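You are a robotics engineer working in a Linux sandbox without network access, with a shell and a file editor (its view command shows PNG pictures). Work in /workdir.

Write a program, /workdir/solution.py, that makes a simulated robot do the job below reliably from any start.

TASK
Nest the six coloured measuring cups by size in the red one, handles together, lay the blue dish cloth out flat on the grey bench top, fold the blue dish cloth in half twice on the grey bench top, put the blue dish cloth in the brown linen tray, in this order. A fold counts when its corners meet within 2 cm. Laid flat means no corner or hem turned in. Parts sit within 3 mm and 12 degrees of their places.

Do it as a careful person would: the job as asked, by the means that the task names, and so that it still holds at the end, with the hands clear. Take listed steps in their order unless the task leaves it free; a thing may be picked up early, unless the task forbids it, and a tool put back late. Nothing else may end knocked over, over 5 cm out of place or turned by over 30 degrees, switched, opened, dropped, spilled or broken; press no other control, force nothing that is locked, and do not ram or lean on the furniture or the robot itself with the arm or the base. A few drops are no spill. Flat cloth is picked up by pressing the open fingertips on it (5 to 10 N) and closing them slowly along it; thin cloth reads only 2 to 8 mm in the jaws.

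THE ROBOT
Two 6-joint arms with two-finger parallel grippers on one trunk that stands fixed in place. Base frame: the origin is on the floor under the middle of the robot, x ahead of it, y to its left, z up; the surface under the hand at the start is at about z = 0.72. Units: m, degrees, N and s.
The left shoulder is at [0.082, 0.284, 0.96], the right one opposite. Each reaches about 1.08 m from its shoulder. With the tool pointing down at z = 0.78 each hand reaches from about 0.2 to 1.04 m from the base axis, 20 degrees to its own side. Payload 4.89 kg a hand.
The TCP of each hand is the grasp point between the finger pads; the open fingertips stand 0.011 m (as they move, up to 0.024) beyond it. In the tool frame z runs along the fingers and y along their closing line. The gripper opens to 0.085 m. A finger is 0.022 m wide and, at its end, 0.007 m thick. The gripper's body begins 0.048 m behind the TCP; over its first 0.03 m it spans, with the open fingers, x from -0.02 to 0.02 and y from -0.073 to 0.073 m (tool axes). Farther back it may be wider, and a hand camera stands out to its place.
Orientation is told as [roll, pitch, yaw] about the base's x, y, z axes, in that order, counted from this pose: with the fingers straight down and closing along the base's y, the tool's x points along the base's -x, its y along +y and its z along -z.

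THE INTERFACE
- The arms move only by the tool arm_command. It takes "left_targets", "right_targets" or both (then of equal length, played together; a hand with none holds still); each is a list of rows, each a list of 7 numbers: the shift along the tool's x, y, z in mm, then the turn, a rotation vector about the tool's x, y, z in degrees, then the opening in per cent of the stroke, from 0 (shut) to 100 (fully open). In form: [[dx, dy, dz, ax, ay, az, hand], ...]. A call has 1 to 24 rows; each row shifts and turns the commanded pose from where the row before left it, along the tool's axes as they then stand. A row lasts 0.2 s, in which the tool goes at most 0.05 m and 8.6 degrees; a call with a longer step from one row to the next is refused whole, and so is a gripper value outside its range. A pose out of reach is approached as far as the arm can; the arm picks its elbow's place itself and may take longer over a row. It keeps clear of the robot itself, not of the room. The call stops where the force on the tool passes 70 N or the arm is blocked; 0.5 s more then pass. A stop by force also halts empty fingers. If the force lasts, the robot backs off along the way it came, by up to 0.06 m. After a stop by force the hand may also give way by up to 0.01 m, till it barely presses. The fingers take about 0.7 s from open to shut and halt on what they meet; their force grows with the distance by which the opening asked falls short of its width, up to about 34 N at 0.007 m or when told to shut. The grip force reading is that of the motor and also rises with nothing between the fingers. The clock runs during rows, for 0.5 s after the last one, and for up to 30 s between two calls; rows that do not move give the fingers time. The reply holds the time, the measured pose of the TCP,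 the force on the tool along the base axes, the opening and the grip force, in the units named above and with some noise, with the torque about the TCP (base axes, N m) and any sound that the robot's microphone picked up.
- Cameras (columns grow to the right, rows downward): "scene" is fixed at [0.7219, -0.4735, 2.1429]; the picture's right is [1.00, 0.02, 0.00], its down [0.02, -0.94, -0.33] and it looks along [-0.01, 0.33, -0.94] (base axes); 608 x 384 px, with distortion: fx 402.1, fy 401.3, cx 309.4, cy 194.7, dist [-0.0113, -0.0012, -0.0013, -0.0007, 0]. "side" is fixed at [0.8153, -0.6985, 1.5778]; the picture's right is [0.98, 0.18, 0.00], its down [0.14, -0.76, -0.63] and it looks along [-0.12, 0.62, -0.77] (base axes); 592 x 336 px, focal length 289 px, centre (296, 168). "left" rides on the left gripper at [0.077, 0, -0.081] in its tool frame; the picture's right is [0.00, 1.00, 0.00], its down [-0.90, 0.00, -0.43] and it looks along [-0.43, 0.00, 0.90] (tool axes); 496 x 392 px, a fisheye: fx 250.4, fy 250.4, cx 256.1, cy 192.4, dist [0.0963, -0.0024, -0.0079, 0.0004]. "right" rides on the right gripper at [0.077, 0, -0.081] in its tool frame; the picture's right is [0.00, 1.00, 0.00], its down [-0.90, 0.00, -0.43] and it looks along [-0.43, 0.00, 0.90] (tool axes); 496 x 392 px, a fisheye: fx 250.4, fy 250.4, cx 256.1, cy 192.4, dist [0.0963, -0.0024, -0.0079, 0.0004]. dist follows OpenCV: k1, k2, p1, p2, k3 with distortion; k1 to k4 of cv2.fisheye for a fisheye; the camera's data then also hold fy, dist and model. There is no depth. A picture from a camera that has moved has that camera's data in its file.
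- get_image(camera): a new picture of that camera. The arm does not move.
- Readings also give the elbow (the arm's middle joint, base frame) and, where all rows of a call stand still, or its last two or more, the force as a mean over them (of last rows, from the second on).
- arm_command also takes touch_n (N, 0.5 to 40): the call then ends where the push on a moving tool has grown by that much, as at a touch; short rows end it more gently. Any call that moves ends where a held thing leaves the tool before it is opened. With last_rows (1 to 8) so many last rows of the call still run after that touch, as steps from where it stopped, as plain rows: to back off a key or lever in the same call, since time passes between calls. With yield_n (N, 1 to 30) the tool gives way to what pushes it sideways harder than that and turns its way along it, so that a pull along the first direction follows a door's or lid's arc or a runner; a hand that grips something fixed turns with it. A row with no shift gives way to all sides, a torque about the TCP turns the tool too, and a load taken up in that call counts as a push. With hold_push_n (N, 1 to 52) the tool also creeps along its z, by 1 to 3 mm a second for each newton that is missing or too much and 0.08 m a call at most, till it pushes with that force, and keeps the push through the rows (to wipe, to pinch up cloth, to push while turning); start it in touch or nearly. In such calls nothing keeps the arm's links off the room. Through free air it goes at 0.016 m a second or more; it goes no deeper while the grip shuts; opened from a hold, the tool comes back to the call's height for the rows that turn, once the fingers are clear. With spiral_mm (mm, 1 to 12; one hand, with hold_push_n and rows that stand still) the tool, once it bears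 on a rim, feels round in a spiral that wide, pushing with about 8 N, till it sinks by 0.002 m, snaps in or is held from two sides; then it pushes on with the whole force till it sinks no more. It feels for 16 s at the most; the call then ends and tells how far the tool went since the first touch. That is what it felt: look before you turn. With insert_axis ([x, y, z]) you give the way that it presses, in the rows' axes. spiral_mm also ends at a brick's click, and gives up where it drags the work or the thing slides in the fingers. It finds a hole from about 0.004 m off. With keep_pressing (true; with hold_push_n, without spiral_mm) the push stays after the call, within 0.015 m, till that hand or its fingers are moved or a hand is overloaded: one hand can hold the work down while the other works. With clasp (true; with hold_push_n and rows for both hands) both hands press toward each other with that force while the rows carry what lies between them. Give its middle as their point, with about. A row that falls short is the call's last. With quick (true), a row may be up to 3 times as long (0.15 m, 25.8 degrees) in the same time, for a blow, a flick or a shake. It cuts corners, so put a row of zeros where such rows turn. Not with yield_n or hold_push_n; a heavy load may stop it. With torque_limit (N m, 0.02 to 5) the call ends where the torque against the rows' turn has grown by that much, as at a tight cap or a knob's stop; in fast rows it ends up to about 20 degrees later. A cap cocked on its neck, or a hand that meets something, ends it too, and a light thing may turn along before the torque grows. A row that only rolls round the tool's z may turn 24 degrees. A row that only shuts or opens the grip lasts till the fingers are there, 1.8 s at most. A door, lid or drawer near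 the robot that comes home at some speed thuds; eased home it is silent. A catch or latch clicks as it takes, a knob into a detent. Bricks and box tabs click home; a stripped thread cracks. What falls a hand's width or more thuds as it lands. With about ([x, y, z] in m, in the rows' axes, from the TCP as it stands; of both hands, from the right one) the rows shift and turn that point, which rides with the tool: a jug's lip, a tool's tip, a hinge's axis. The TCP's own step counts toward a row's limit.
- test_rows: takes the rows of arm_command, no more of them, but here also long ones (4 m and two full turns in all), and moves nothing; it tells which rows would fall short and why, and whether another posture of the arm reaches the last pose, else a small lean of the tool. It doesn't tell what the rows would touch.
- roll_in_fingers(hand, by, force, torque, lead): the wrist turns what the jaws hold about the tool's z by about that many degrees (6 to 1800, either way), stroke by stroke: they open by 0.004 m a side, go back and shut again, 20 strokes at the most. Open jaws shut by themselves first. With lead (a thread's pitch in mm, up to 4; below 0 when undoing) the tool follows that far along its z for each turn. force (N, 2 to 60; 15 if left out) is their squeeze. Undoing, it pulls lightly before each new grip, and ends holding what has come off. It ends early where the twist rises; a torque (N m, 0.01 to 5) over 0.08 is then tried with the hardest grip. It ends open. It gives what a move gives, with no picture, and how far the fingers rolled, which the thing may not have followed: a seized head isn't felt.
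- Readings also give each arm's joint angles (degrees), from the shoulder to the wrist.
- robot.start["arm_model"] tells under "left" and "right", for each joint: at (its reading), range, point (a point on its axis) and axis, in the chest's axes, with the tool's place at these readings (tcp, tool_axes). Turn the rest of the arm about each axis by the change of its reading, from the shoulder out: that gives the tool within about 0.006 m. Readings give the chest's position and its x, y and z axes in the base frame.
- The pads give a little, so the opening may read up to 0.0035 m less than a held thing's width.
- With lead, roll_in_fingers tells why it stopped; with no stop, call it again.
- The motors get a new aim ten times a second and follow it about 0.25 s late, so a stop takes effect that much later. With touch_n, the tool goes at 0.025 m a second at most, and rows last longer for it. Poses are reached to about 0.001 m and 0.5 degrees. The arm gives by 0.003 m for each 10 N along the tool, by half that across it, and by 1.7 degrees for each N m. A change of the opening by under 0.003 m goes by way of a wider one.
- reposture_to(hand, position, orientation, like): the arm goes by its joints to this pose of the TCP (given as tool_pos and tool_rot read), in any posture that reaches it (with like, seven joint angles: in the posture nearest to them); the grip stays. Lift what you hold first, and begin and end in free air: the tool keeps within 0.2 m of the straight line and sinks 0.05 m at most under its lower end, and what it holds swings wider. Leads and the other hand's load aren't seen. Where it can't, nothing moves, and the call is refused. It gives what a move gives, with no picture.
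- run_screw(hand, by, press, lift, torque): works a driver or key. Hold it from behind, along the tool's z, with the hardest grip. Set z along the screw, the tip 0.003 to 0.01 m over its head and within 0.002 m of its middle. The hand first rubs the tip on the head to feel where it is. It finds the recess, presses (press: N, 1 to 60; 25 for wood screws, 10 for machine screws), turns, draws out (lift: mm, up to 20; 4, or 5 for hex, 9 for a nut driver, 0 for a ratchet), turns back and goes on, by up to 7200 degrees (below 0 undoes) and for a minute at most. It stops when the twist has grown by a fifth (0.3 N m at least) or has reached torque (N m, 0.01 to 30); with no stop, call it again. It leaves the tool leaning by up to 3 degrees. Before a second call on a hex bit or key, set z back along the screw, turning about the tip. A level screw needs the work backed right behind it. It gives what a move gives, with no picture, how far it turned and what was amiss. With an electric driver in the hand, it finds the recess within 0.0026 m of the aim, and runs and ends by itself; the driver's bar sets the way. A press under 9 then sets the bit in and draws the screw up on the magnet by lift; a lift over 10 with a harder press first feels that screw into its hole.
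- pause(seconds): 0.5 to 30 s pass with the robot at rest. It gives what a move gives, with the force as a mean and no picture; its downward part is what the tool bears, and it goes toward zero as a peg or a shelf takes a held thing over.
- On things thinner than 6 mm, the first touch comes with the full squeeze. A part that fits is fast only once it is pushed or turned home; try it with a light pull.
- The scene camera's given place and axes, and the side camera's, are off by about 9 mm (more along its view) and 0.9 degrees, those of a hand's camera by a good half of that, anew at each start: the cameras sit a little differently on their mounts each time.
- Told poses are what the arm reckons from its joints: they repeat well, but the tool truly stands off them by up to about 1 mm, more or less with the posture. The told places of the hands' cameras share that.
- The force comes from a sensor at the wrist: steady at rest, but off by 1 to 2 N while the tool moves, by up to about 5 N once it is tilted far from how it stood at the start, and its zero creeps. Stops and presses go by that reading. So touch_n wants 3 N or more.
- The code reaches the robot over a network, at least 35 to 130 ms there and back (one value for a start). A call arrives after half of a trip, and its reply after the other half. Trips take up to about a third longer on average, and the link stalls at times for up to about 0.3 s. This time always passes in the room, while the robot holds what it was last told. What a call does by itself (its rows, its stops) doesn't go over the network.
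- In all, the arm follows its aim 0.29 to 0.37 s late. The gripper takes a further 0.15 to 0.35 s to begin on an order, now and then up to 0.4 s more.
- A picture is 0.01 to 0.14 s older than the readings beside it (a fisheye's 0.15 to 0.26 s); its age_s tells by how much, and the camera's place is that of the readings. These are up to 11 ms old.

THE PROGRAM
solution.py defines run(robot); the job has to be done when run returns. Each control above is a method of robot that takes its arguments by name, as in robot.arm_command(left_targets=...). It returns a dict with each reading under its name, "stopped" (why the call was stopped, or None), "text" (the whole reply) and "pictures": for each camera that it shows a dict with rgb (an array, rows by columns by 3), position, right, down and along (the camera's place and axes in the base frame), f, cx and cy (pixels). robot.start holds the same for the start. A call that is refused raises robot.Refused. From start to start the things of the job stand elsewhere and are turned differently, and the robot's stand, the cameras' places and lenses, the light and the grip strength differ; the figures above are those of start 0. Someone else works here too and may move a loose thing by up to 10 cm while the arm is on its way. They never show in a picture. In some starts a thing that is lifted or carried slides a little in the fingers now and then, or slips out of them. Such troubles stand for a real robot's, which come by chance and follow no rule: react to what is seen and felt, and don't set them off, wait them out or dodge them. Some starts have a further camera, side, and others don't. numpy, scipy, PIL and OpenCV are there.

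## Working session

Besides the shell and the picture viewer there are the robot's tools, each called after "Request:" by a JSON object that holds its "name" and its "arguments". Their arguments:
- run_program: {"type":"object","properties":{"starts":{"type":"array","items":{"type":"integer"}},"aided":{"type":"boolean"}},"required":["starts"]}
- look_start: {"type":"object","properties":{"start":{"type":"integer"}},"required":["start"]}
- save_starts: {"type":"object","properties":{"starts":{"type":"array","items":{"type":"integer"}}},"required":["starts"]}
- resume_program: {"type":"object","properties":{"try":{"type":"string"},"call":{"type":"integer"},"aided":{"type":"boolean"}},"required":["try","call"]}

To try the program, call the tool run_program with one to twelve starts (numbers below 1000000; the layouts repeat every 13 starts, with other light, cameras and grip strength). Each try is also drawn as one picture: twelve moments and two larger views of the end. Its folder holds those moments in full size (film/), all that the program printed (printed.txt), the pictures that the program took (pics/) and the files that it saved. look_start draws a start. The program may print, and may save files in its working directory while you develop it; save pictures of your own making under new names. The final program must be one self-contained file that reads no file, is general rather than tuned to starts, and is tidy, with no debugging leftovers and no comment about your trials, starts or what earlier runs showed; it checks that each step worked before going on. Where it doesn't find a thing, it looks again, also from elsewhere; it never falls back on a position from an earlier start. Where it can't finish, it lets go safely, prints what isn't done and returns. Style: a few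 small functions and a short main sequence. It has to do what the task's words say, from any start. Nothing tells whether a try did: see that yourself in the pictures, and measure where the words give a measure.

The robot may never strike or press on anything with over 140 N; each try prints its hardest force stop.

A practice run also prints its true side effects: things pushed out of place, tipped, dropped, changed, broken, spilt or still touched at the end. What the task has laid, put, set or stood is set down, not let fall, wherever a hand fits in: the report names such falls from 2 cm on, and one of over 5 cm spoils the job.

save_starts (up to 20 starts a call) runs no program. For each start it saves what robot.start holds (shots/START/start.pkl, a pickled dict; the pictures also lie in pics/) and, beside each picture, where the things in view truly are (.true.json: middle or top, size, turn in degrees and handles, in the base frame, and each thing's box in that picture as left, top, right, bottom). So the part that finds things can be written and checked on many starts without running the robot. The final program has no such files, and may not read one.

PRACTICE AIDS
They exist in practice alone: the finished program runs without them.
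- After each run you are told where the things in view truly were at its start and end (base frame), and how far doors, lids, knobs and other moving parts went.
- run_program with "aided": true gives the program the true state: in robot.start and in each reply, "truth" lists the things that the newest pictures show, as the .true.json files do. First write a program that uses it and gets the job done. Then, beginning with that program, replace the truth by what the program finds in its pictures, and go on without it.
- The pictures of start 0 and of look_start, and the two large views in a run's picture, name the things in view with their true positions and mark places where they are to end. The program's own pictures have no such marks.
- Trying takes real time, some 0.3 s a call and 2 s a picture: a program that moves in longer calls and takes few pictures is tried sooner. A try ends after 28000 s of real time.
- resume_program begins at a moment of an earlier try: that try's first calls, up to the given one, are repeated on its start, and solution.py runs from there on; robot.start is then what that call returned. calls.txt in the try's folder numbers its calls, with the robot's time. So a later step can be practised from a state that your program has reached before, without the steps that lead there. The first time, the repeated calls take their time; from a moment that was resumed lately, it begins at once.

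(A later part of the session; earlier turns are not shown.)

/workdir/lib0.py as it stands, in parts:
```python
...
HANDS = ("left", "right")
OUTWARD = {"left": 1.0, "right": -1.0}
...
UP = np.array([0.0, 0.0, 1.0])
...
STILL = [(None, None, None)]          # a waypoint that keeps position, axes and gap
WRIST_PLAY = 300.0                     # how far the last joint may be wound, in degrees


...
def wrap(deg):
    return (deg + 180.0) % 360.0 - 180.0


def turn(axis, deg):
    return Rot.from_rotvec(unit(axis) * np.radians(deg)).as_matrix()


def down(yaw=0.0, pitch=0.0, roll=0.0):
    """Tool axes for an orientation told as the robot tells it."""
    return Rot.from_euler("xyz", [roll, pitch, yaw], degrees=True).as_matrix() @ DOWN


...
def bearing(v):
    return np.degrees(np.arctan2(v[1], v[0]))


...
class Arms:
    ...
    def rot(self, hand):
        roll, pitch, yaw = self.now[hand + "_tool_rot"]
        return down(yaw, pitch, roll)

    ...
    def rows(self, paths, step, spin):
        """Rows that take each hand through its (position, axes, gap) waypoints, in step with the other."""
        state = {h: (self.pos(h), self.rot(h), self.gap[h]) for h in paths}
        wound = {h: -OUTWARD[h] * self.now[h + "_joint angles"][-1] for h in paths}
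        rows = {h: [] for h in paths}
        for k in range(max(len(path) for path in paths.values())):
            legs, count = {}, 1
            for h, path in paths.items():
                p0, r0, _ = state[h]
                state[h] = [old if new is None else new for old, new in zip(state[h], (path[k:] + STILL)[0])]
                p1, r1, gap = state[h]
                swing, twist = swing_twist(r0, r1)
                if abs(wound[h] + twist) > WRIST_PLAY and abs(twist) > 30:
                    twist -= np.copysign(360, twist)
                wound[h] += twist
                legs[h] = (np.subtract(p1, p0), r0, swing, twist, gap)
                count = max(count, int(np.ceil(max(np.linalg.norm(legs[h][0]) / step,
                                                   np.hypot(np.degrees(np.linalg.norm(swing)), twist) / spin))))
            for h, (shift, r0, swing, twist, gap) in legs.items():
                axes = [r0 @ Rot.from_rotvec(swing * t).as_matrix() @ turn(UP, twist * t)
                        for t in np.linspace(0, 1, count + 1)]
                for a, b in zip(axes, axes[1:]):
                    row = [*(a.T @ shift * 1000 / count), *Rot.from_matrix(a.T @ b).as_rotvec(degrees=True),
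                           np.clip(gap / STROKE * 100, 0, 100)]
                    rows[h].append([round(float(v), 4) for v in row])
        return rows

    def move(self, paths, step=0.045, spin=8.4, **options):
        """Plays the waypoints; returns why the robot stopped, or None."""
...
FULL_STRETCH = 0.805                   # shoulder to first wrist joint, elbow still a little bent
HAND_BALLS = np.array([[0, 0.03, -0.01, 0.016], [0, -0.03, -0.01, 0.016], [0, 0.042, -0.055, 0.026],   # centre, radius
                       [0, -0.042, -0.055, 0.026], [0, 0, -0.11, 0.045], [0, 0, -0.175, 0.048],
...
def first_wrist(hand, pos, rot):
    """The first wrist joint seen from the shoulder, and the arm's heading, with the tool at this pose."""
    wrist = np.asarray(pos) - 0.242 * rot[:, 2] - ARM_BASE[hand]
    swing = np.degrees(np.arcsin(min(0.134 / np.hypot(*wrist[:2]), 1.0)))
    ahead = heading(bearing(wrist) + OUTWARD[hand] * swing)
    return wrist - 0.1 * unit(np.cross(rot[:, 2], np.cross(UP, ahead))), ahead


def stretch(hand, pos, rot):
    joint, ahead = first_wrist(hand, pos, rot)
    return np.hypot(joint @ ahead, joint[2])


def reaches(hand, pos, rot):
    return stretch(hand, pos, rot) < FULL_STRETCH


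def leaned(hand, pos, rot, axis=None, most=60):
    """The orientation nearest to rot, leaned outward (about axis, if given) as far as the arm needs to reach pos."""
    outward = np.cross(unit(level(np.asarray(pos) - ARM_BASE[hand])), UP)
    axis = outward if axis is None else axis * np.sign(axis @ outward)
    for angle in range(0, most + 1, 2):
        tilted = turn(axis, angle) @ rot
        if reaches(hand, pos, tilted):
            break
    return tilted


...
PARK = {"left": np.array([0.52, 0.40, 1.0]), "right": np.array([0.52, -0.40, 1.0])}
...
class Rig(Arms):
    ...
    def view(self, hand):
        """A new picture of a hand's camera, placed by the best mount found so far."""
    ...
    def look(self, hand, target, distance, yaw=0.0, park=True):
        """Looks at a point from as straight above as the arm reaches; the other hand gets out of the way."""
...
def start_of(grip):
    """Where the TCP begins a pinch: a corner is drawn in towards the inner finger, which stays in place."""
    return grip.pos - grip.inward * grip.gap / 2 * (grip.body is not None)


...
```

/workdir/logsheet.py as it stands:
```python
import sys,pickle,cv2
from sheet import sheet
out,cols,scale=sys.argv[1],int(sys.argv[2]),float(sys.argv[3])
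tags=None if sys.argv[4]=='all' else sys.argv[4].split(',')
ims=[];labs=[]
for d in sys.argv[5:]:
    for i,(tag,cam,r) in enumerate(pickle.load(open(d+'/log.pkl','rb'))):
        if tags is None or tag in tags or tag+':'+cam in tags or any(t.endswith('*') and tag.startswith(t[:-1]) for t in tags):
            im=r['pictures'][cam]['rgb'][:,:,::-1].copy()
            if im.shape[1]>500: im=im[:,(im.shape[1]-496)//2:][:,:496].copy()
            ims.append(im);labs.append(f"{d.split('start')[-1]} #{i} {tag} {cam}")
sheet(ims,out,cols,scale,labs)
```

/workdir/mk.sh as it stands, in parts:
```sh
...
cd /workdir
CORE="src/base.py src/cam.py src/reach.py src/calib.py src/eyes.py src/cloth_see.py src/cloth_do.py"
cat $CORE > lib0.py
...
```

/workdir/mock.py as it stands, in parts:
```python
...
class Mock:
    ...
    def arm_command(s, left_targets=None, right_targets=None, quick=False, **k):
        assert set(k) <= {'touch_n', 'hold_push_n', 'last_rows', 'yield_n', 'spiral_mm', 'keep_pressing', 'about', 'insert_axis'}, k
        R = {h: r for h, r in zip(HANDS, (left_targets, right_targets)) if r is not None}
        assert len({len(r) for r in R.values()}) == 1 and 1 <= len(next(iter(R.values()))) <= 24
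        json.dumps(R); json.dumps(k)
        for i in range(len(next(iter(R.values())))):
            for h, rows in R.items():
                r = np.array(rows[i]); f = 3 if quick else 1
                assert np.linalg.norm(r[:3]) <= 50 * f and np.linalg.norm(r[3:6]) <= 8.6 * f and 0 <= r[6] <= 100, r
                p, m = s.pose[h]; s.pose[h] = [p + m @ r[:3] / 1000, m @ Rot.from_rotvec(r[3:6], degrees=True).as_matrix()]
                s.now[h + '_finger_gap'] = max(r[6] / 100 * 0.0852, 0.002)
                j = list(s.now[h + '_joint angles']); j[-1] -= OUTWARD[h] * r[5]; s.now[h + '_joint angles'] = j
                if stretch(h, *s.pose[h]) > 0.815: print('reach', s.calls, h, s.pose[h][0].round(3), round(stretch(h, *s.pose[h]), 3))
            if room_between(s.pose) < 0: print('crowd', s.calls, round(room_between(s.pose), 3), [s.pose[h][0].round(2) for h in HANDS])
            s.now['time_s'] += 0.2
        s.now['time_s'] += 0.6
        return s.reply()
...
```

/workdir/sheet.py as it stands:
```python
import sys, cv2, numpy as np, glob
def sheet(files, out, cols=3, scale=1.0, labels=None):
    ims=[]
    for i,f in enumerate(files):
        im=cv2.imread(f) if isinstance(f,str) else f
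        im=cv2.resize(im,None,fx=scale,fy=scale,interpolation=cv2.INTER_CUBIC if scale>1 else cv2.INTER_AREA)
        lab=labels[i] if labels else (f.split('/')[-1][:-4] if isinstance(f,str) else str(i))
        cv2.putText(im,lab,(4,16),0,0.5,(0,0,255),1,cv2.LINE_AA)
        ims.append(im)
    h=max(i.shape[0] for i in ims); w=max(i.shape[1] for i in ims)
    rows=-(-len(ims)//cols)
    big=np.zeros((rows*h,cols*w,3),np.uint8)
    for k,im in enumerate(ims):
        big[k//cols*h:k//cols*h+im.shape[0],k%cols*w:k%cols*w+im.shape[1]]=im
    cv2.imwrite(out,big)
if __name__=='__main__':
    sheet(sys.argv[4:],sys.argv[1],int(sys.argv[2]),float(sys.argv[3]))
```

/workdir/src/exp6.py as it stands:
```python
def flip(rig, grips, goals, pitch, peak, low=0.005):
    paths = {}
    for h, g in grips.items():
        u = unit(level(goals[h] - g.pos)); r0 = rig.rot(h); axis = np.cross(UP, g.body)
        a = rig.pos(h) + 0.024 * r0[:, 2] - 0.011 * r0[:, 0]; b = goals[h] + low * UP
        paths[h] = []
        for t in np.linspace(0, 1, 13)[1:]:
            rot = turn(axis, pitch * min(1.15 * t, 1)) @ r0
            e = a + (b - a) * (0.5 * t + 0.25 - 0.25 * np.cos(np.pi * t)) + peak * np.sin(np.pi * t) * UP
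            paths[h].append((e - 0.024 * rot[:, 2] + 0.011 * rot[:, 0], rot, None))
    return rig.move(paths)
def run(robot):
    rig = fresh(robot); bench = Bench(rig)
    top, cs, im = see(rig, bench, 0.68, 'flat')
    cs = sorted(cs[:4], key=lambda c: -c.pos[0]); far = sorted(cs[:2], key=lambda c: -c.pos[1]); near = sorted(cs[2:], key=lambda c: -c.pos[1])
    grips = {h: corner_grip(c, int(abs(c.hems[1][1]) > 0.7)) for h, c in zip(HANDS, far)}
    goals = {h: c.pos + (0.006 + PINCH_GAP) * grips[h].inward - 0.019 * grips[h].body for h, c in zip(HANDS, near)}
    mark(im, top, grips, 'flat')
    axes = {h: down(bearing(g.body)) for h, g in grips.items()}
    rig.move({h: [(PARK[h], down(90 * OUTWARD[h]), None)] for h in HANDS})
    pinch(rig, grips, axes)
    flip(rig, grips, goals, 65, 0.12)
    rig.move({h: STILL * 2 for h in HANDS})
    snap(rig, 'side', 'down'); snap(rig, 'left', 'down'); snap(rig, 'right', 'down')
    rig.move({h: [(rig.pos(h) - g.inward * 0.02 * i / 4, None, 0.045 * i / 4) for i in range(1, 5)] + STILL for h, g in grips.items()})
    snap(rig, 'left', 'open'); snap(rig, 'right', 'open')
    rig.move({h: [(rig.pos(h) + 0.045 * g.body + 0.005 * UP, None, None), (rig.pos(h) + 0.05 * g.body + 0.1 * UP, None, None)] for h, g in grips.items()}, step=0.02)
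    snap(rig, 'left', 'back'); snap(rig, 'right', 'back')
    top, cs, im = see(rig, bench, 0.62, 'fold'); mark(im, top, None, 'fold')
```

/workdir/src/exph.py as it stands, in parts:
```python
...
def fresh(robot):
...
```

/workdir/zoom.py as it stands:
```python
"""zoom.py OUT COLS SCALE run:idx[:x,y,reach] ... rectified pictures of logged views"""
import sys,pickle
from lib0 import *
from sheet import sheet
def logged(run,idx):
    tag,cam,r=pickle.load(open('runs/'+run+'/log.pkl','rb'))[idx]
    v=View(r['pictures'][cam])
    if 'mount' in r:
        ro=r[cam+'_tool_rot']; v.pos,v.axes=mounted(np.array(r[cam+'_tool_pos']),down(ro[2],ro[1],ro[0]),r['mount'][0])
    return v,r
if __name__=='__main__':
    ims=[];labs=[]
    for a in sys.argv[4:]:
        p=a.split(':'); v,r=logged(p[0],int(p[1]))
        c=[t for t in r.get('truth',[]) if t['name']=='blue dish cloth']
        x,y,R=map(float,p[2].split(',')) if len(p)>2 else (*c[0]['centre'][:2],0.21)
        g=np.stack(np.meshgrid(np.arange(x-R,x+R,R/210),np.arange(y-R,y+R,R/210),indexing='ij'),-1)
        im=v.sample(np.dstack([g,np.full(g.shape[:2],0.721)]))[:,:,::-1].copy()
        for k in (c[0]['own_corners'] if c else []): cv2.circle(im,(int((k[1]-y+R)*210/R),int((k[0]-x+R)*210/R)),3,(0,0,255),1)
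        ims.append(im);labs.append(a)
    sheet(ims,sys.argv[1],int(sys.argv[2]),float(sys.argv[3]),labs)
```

```bash
cd /workdir
python - <<'EOF'
s=open('src/base.py').read()
s=s.replace('''        wound = {h: -OUTWARD[h] * self.now[h + "_joint angles"][-1] for h in paths}\n''','')
s=s.replace('''                if abs(wound[h] + twist) > WRIST_PLAY and abs(twist) > 30:
                    twist -= np.copysign(360, twist)
                wound[h] += twist
''','''                twist += 360 * round((wrist_roll(h, p0, r0) - wrist_roll(h, p1, r1) - twist) / 360)
''')
s=s.replace("WRIST_PLAY = 300.0                     # how far the last joint may be wound, in degrees\n","")
open('src/base.py','w').write(s)
s=open('src/reach.py').read()
s=s.replace('''def reaches(hand, pos, rot):
    return stretch(hand, pos, rot) < FULL_STRETCH
''','''def wrist_roll(hand, pos, rot):
    """The angle of the arm's last joint with the tool at this pose."""
    link = np.cross(rot[:, 2], np.cross(UP, first_wrist(hand, pos, rot)[1])) @ rot
    return bearing(-link)


def within_roll(hand, pos, rot, side):
    """The nearest orientation that the last joint reaches when it is wound to that side (1 or -1)."""
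    beyond = wrap(wrist_roll(hand, pos, rot) - side * (FULL_ROLL - 1))
    return rot @ turn(UP, beyond) if 0 < beyond * side < 90 else rot


def reaches(hand, pos, rot):
    return stretch(hand, pos, rot) < FULL_STRETCH and abs(wrist_roll(hand, pos, rot)) < FULL_ROLL
''').replace('''        if reaches(hand, pos, tilted):''','''        if stretch(hand, pos, tilted) < FULL_STRETCH:''')
s=s.replace("HAND_BALLS =","FULL_ROLL = 173.5                      # of the last joint, either way\nHAND_BALLS =")
open('src/reach.py','w').write(s)
s=open('mock.py').read()
s=s.replace("                if stretch(h,","                if abs(j[-1]) > 178 and False or abs(wrist_roll(h, *s.pose[h])) > 175: print('roll', s.calls, h)\n                if stretch(h,")
open('mock.py','w').write(s)
s=open('src/exp6.py').read()
s=s.replace("rot = turn(axis, pitch * min(1.15 * t, 1)) @ r0","rot = turn(axis, pitch * min(1.15 * t, 1)) @ down(bearing(g.body))")
s=s.replace("            paths[h].append(","            rot = within_roll(h, e - 0.024 * rot[:, 2], rot, -OUTWARD[h])\n            paths[h].append(")
s=s.replace("axes = {h: down(bearing(g.body)) for h, g in grips.items()}","axes = {h: within_roll(h, start_of(g), down(bearing(g.body)), -OUTWARD[h]) for h, g in grips.items()}")
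s=s.replace("    rig.move({h: [(PARK[h], down(90 * OUTWARD[h]), None)] for h in HANDS})\n","")
open('src/exp6.py','w').write(s)
EOF
./mk.sh src/dbg.py src/exph.py src/exp6.py; python - <<'EOF'
from lib0 import *
import pickle
for t,c,r in pickle.load(open('runs/009_start8/log.pkl','rb'))[2:5]:
    for h in HANDS: print(h,r[h+'_joint angles'][-1],wrist_roll(h,np.array(r[h+'_tool_pos']),down(*np.array(r[h+'_tool_rot'])[::-1])))
EOF
python mock.py 8 flat | tail
```

```text
left -14.3 -14.303961718320364
right 16.3 -16.339743260143567
left 175.5 175.50478546708794
right 175.3 -175.3322531471115
left 175.5 175.50478546708794
right 175.3 -175.3322531471115
calls 12 time 29
```

Request:
{"name": "resume_program", "arguments": {"try": "008_start8", "call": 42, "aided": true}}

```text
start 8: the program ran to its end; ended at 156 s after 24 calls; force stops 0; side effects: none; picture: runs/010_start8/film.png
truly, at the start (base frame, m): orange nesting cup middle [0.727, 0.342, 0.76], turned -90.0 degrees; yellow nesting cup middle [0.509, 0.376, 0.76], turned -108.0 degrees; green nesting cup middle [0.874, 0.315, 0.748], turned -17.0 degrees; blue nesting cup middle [0.623, 0.336, 0.76], turned -90.0 degrees; purple nesting cup middle [0.552, 0.186, 0.76], turned 148.0 degrees; blue dish cloth middle [0.712, -0.09, 0.744], its own corners [[0.659, -0.12, 0.721], [0.708, -0.211, 0.721], [0.734, -0.145, 0.721], [0.715, 0.06, 0.721]], 23% lying open; grey bench top top [0.789, -0.04, 0.72], turned -90.0 degrees; linen tray top [0.728, -0.39, 0.725], turned -75.0 degrees; drying board middle [0.644, 0.295, 0.726], turned -90.0 degrees; red nesting cup middle [0.675, 0.245, 0.76], turned 90.0 degrees; brown linen tray middle [0.728, -0.39, 0.735], turned -75.0 degrees
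truly, at the end (base frame, m): orange nesting cup middle [0.727, 0.342, 0.76], turned -90.0 degrees; yellow nesting cup middle [0.509, 0.376, 0.76], turned -108.0 degrees; green nesting cup middle [0.874, 0.315, 0.748], turned -17.0 degrees; blue nesting cup middle [0.623, 0.336, 0.76], turned -90.0 degrees; purple nesting cup middle [0.552, 0.186, 0.76], turned 148.0 degrees; blue dish cloth middle [0.553, -0.057, 0.723], its own corners [[0.548, -0.221, 0.727], [0.507, -0.231, 0.727], [0.456, 0.095, 0.721], [0.525, 0.079, 0.726]], 47% lying open; grey bench top top [0.789, -0.04, 0.72], turned -90.0 degrees; linen tray top [0.728, -0.39, 0.725], turned -75.0 degrees; drying board middle [0.644, 0.295, 0.726], turned -90.0 degrees; red nesting cup middle [0.675, 0.245, 0.76], turned 90.0 degrees; door lever middle [0.339, 0.772, 1.021], turned to -0.0 degrees (shut 0.0, open 40.0)
truly, parts that move: door lever turns from 0 (shut) to 40 (open) degrees: -0 at the start, -0 to -0 on the way, -0 at the end
```

```bash
cd /workdir && cut -c1-200 runs/010_start8/out.txt; python logsheet.py view/a.png 4 0.9 all runs/010_start8
```

```text
SEE flat 129.1 open 1.0 [0.328, 0.327, 0.333, 0.33] [[0.848, -0.23, 0.721], [0.521, -0.231, 0.73], [0.513, 0.102, 0.721], [0.843, 0.098, 0.726]] area 0.9773 [(1, 0.99, [0.517, 0.1]), (1, 0.99, [0.521,
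pinch {'left': (0.0024, [0.8391, 0.0383, 0.7455], [-0.9, -0.8, 7.0]), 'right': (0.002, [0.8407, -0.1726, 0.7461], [0.0, -1.9, 7.7])} 140.7 None
pic 3 down side 145.1 ([[0.558, -0.173, 0.734], [0.521, -0.232, 0.73], [0.499, 0.102, 0.721], [0.556, 0.05, 0.734]], 0.46, 0.76)
pic 4 down left 145.1 ([[0.558, -0.173, 0.734], [0.521, -0.232, 0.73], [0.499, 0.102, 0.721], [0.556, 0.05, 0.734]], 0.46, 0.76)
pic 5 down right 145.1 ([[0.558, -0.173, 0.734], [0.521, -0.232, 0.73], [0.499, 0.102, 0.721], [0.556, 0.05, 0.734]], 0.46, 0.76)
pic 6 open left 147.3 ([[0.563, -0.228, 0.731], [0.521, -0.239, 0.723], [0.496, 0.098, 0.721], [0.552, 0.09, 0.748]], 0.46, 0.748)
pic 7 open right 147.3 ([[0.563, -0.228, 0.731], [0.521, -0.239, 0.723], [0.496, 0.098, 0.721], [0.552, 0.09, 0.748]], 0.46, 0.748)
!!SHORT left 149.2 [0.4684, 0.0663, 0.8426] [0.4729, 0.0665, 0.7535] None time_s: 149.2|left_tool_pos: [0.4729, 0.0665, 0.7535]|left_tool_rot: [-0.1, 65.1, 179.5]|left_force: [3.0, 0.4, -1.3]|left_tor
!!SHORT right 149.2 [0.4718, -0.1991, 0.8431] [0.4767, -0.1989, 0.7488] None time_s: 149.2|left_tool_pos: [0.4729, 0.0665, 0.7535]|left_tool_rot: [-0.1, 65.1, 179.5]|left_force: [3.0, 0.4, -1.3]|left_
pic 8 back left 149.2 ([[0.548, -0.221, 0.727], [0.507, -0.231, 0.727], [0.456, 0.095, 0.721], [0.525, 0.079, 0.725]], 0.47, 0.739)
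pic 9 back right 149.2 ([[0.548, -0.221, 0.727], [0.507, -0.231, 0.727], [0.456, 0.095, 0.721], [0.525, 0.079, 0.726]], 0.47, 0.739)
SEE fold 156.3 open 0.47 [0.301, 0.042, 0.33, 0.071] [[0.548, -0.221, 0.727], [0.507, -0.231, 0.727], [0.456, 0.095, 0.721], [0.525, 0.079, 0.726]] area 0.3965 [(1, 0.99, [0.644, -0.217]), (1, 0.99, [
```

View /workdir/view/a.png

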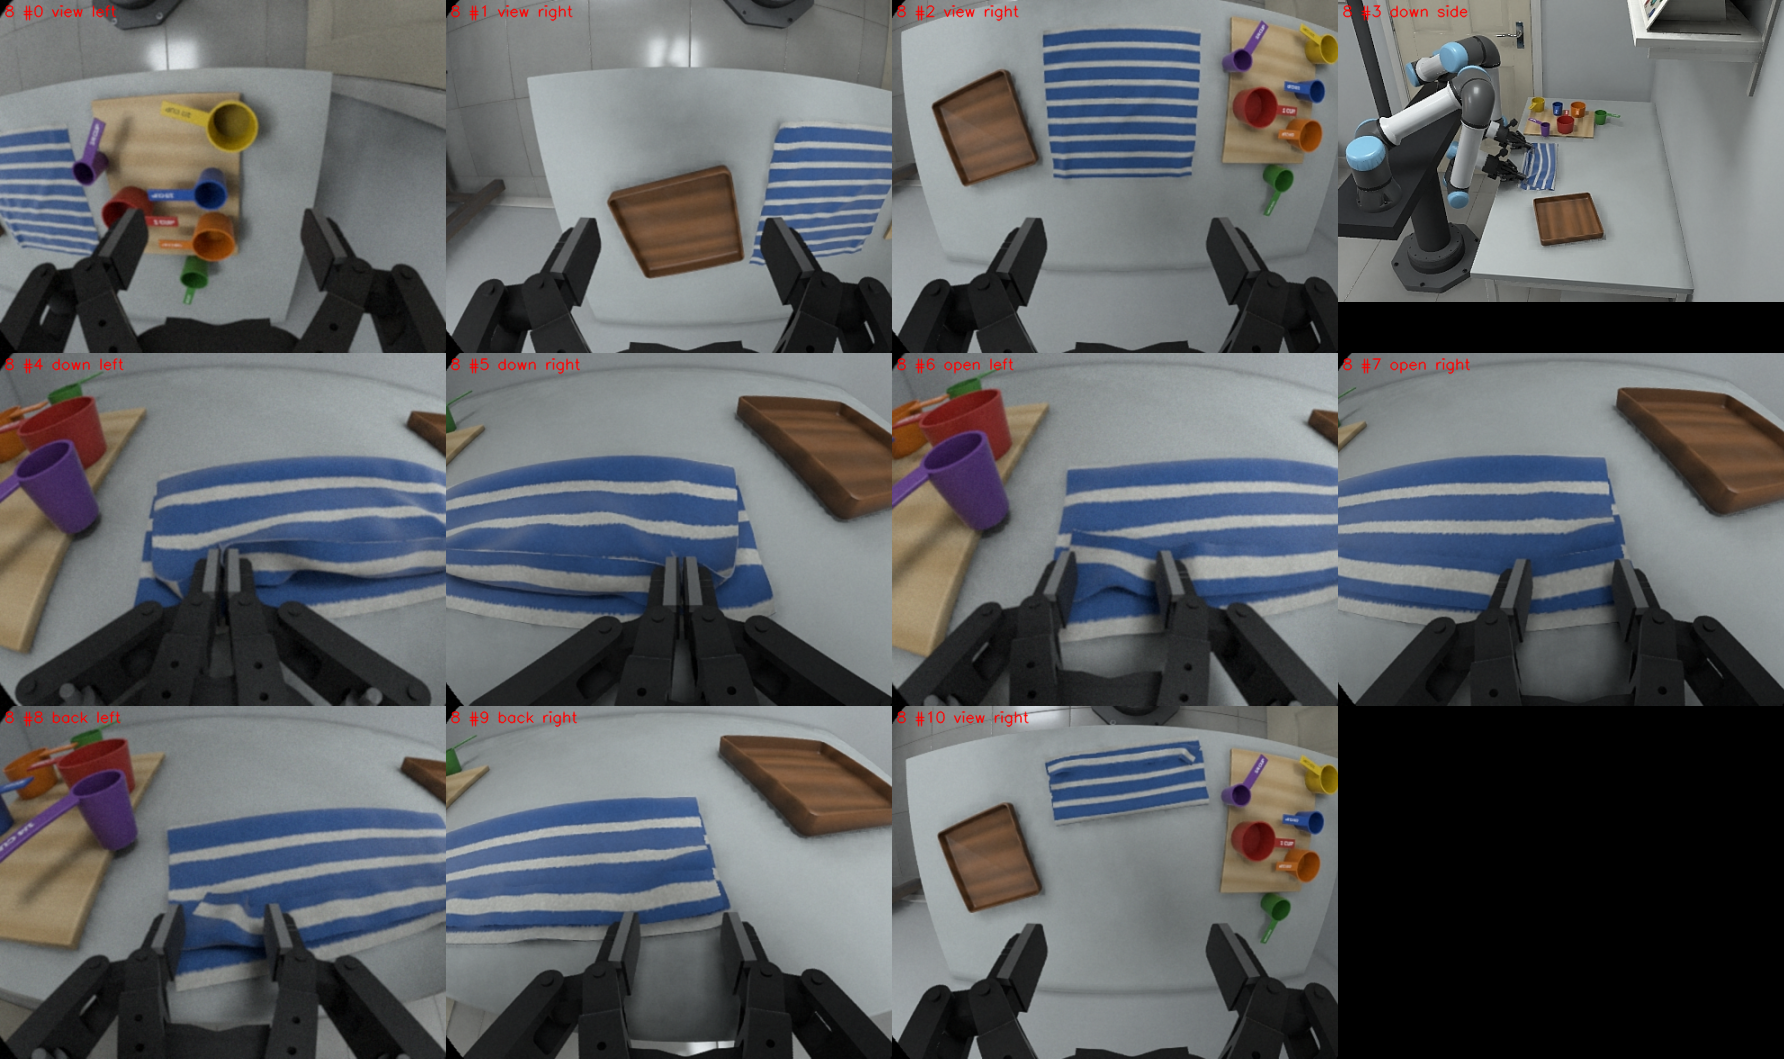

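```bash
cd /workdir; ls; wc -l src/*.py
```

```text
lib0.py
logsheet.py
mk.sh
mock.py
pics
runs
sheet.py
shots
solution.py
src
start0
tops.py
view
zoom.py
  134 src/base.py
   65 src/calib.py
   51 src/cam.py
  126 src/cloth_do.py
  113 src/cloth_see.py
   54 src/dbg.py
   56 src/exp1.py
   66 src/exp2.py
  106 src/exp3.py
   61 src/exp4.py
   72 src/exp5.py
   29 src/exp6.py
   32 src/exph.py
   39 src/eyes.py
   65 src/reach.py
 1069 total
```

```bash
cd /workdir; cat src/base.py src/cam.py src/reach.py
```

```text
import itertools
from collections import namedtuple

import cv2
import numpy as np
from scipy import ndimage
from scipy.spatial.transform import Rotation as Rot

HANDS = ("left", "right")
OUTWARD = {"left": 1.0, "right": -1.0}
DOWN = np.diag([-1.0, 1.0, -1.0])      # tool axes with the fingers straight down
UP = np.array([0.0, 0.0, 1.0])
STROKE = 0.085
STILL = [(None, None, None)]          # a waypoint that keeps position, axes and gap


def unit(v):
    v = np.asarray(v, float)
    return v / max(np.linalg.norm(v), 1e-12)


def wrap(deg):
    return (deg + 180.0) % 360.0 - 180.0


def turn(axis, deg):
    return Rot.from_rotvec(unit(axis) * np.radians(deg)).as_matrix()


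def down(yaw=0.0, pitch=0.0, roll=0.0):
    """Tool axes for an orientation told as the robot tells it."""
    return Rot.from_euler("xyz", [roll, pitch, yaw], degrees=True).as_matrix() @ DOWN


def tip_reach(gap):
    """How far the fingertips stand beyond the TCP at this opening."""
    sine = 0.651 - (STROKE - gap) / 0.1143
    return 0.011 + 0.05715 * (np.sqrt(1 - sine ** 2) - 0.759)


def solve(misfit, x, soft, prior=None, rounds=4):
    """Robust least squares from x on; a prior is (expected values, weights). Also gives the misfit left."""
    expected, weights = prior or (x, np.full(len(x), 1e-3))
    for _ in range(rounds):
        left = misfit(x)
        slopes = np.stack([(misfit(x + d) - left) / 1e-5 for d in np.eye(len(x)) * 1e-5], axis=1)
        trust = 1 / (1 + (left / soft) ** 2)
        normal = slopes.T @ (slopes * trust[:, None]) + np.diag(weights ** 2)
        x = x - np.linalg.solve(normal, slopes.T @ (trust * left) + weights ** 2 * (x - expected))
    return x, misfit(x)


def heading(deg):
    return np.array([np.cos(np.radians(deg)), np.sin(np.radians(deg)), 0.0])


def bearing(v):
    return np.degrees(np.arctan2(v[1], v[0]))


def level(v):
    return np.array([v[0], v[1], 0.0])


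def swing_twist(start, end):
    """The turn between two tool orientations: a tilt of the tool's z (rotation vector), then a roll (degrees)."""
    relative = start.T @ end
    axis = np.cross(UP, relative[:, 2])
    swing = unit(axis) * np.arctan2(np.linalg.norm(axis), relative[2, 2])
    return swing, bearing((Rot.from_rotvec(-swing).as_matrix() @ relative)[:, 0])


class Arms:
    """Moves of both hands to poses in the base frame."""

    def __init__(self, robot):
        self.robot = robot
        self.now = robot.start
        self.gap = {h: min(self.now[h + "_finger_gap"], STROKE) for h in HANDS}

    def pos(self, hand):
        return np.array(self.now[hand + "_tool_pos"], float)

    def rot(self, hand):
        roll, pitch, yaw = self.now[hand + "_tool_rot"]
        return down(yaw, pitch, roll)

    def force(self, hand):
        return np.array(self.now.get(hand + "_mean force", self.now[hand + "_force"]), float)

    def width(self, hand):
        return self.now[hand + "_finger_gap"]

    def rows(self, paths, step, spin):
        """Rows that take each hand through its (position, axes, gap) waypoints, in step with the other."""
        state = {h: (self.pos(h), self.rot(h), self.gap[h]) for h in paths}
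        rows = {h: [] for h in paths}
        for k in range(max(len(path) for path in paths.values())):
            legs, count = {}, 1
            for h, path in paths.items():
                p0, r0, _ = state[h]
                state[h] = [old if new is None else new for old, new in zip(state[h], (path[k:] + STILL)[0])]
                p1, r1, gap = state[h]
                swing, twist = swing_twist(r0, r1)
                twist += 360 * round((wrist_roll(h, p0, r0) - wrist_roll(h, p1, r1) - twist) / 360)
                legs[h] = (np.subtract(p1, p0), r0, swing, twist, gap)
                count = max(count, int(np.ceil(max(np.linalg.norm(legs[h][0]) / step,
                                                   np.hypot(np.degrees(np.linalg.norm(swing)), twist) / spin))))
            for h, (shift, r0, swing, twist, gap) in legs.items():
                axes = [r0 @ Rot.from_rotvec(swing * t).as_matrix() @ turn(UP, twist * t)
                        for t in np.linspace(0, 1, count + 1)]
                for a, b in zip(axes, axes[1:]):
                    row = [*(a.T @ shift * 1000 / count), *Rot.from_matrix(a.T @ b).as_rotvec(degrees=True),
                           np.clip(gap / STROKE * 100, 0, 100)]
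                    rows[h].append([round(float(v), 4) for v in row])
        return rows

    def move(self, paths, step=0.045, spin=8.4, **options):
        """Plays the waypoints; returns why the robot stopped, or None."""
        rows = self.rows(paths, step, spin)
        for first in range(0, len(next(iter(rows.values()))), 24):
            part = {h: r[first:first + 24] for h, r in rows.items()}
            self.now = self.robot.arm_command(**{h + "_targets": r for h, r in part.items()}, **options)
            self.gap.update({h: r[-1][6] / 100 * STROKE for h, r in part.items()})
            if self.now["stopped"]:
                break
        return self.now["stopped"]

    def go(self, hand, pos=None, rot=None, gap=None, **options):
        return self.move({hand: [(pos, rot, gap)]}, **options)

    def picture(self, camera):
        self.shot = self.robot.get_image(camera=camera)
        return self.shot["pictures"][camera]


class View:
    """One picture with its camera."""

    def __init__(self, picture):
        self.rgb = np.asarray(picture["rgb"])
        self.pos = np.array(picture["position"], float)
        axes = np.array([picture["right"], picture["down"], picture["along"]], float).T
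        self.axes = Rot.from_matrix(axes).as_matrix()
        self.focal = np.array([picture["f"], picture.get("fy", picture["f"])], float)
        self.centre = np.array([picture["cx"], picture["cy"]], float)
        self.dist = np.array(picture.get("dist", np.zeros(5)), float)
        self.fisheye = picture.get("model") == "fisheye"

    def pixels(self, points):
        """Where points of the base frame show in the picture."""
        q = (np.asarray(points, float) - self.pos) @ self.axes
        k = self.dist
        if self.fisheye:
            r = np.maximum(np.hypot(q[..., 0], q[..., 1]), 1e-9)
            t = np.minimum(np.arctan2(r, q[..., 2]), 1.45)
            t2 = t * t
            flat = q[..., :2] * (t * (1 + t2 * (k[0] + t2 * (k[1] + t2 * (k[2] + t2 * k[3])))) / r)[..., None]
        else:
            x, y = (q[..., i] / np.maximum(q[..., 2], 1e-3) for i in (0, 1))
            r2 = np.minimum(x * x + y * y, 2.5)
            gain = 1 + r2 * (k[0] + r2 * (k[1] + r2 * k[4]))
            flat = np.stack([x * gain + 2 * k[2] * x * y + k[3] * (r2 + 2 * x * x),
                             y * gain + k[2] * (r2 + 2 * y * y) + 2 * k[3] * x * y], -1)
        return flat * self.focal + self.centre

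    def rays(self, pixels):
        """Directions in the base frame of these pixels."""
        pixels = np.asarray(pixels, float)
        matrix = np.array([[self.focal[0], 0, self.centre[0]], [0, self.focal[1], self.centre[1]], [0, 0, 1]])
        undo = cv2.fisheye.undistortPoints if self.fisheye else cv2.undistortPoints
        flat = undo(pixels.reshape(-1, 1, 2), matrix, self.dist).reshape(-1, 2)
        q = np.c_[flat, np.ones(len(flat))]
        q /= np.linalg.norm(q, axis=1, keepdims=True)
        return (q @ self.axes.T).reshape(*pixels.shape[:-1], 3)

    def on_plane(self, pixels, z):
        """The points at height z that these pixels show."""
        rays = self.rays(pixels)
        return self.pos + rays * ((z - self.pos[2]) / np.minimum(rays[..., 2:], -1e-3))

    def sample(self, points, image=None):
        """The picture's values at a grid of points; black outside the picture."""
        uv = self.pixels(points).astype(np.float32)
        return cv2.remap(self.rgb if image is None else image, uv[..., 0], uv[..., 1], cv2.INTER_LINEAR)


ARM_BASE = {"left": np.array([0.06, 0.42, 0.96]), "right": np.array([0.06, -0.42, 0.96])}
FULL_STRETCH = 0.805                   # shoulder to first wrist joint, elbow still a little bent
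FULL_ROLL = 173.5                      # of the last joint, either way
HAND_BALLS = np.array([[0, 0.03, -0.01, 0.016], [0, -0.03, -0.01, 0.016], [0, 0.042, -0.055, 0.026],   # centre, radius
                       [0, -0.042, -0.055, 0.026], [0, 0, -0.11, 0.045], [0, 0, -0.175, 0.048],
                       [0, 0, -0.242, 0.07], [0.077, 0, -0.09, 0.032]])


def first_wrist(hand, pos, rot):
    """The first wrist joint seen from the shoulder, and the arm's heading, with the tool at this pose."""
    wrist = np.asarray(pos) - 0.242 * rot[:, 2] - ARM_BASE[hand]
    swing = np.degrees(np.arcsin(min(0.134 / np.hypot(*wrist[:2]), 1.0)))
    ahead = heading(bearing(wrist) + OUTWARD[hand] * swing)
    return wrist - 0.1 * unit(np.cross(rot[:, 2], np.cross(UP, ahead))), ahead


def stretch(hand, pos, rot):
    joint, ahead = first_wrist(hand, pos, rot)
    return np.hypot(joint @ ahead, joint[2])


def wrist_roll(hand, pos, rot):
    """The angle of the arm's last joint with the tool at this pose."""
    link = np.cross(rot[:, 2], np.cross(UP, first_wrist(hand, pos, rot)[1])) @ rot
    return bearing(-link)


def within_roll(hand, pos, rot, side):
    """The nearest orientation that the last joint reaches when it is wound to that side (1 or -1)."""
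    beyond = wrap(wrist_roll(hand, pos, rot) - side * (FULL_ROLL - 1))
    return rot @ turn(UP, beyond) if 0 < beyond * side < 90 else rot


def reaches(hand, pos, rot):
    return stretch(hand, pos, rot) < FULL_STRETCH and abs(wrist_roll(hand, pos, rot)) < FULL_ROLL


def leaned(hand, pos, rot, axis=None, most=60):
    """The orientation nearest to rot, leaned outward (about axis, if given) as far as the arm needs to reach pos."""
    outward = np.cross(unit(level(np.asarray(pos) - ARM_BASE[hand])), UP)
    axis = outward if axis is None else axis * np.sign(axis @ outward)
    for angle in range(0, most + 1, 2):
        tilted = turn(axis, angle) @ rot
        if stretch(hand, pos, tilted) < FULL_STRETCH:
            break
    return tilted


def arm_balls(hand, pos, rot):
    """Balls (centre and radius) that cover the hand, the wrist and the forearm."""
    joint, ahead = first_wrist(hand, pos, rot)
    inline = (joint @ ahead) * ahead + joint[2] * UP
    span = np.linalg.norm(inline)
    along = (0.425 ** 2 - 0.392 ** 2 + span ** 2) / (2 * span)
    rise = unit(np.cross(inline, np.cross(UP, ahead))) * np.sqrt(max(0.425 ** 2 - along ** 2, 0))
    links = np.vstack([joint, np.linspace(inline, inline * along / span + rise, 6)]) + ARM_BASE[hand]
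    return np.r_[np.c_[pos + HAND_BALLS[:, :3] @ rot.T, HAND_BALLS[:, 3]], np.c_[links, np.full(7, 0.065)]]


def room_between(poses):
    """The least distance between the two arms at these tool poses."""
    a, b = (arm_balls(h, *poses[h][:2]) for h in HANDS)
    return np.min(np.linalg.norm(a[:, None, :3] - b[:, :3], axis=2) - a[:, 3:] - b[:, 3])
```

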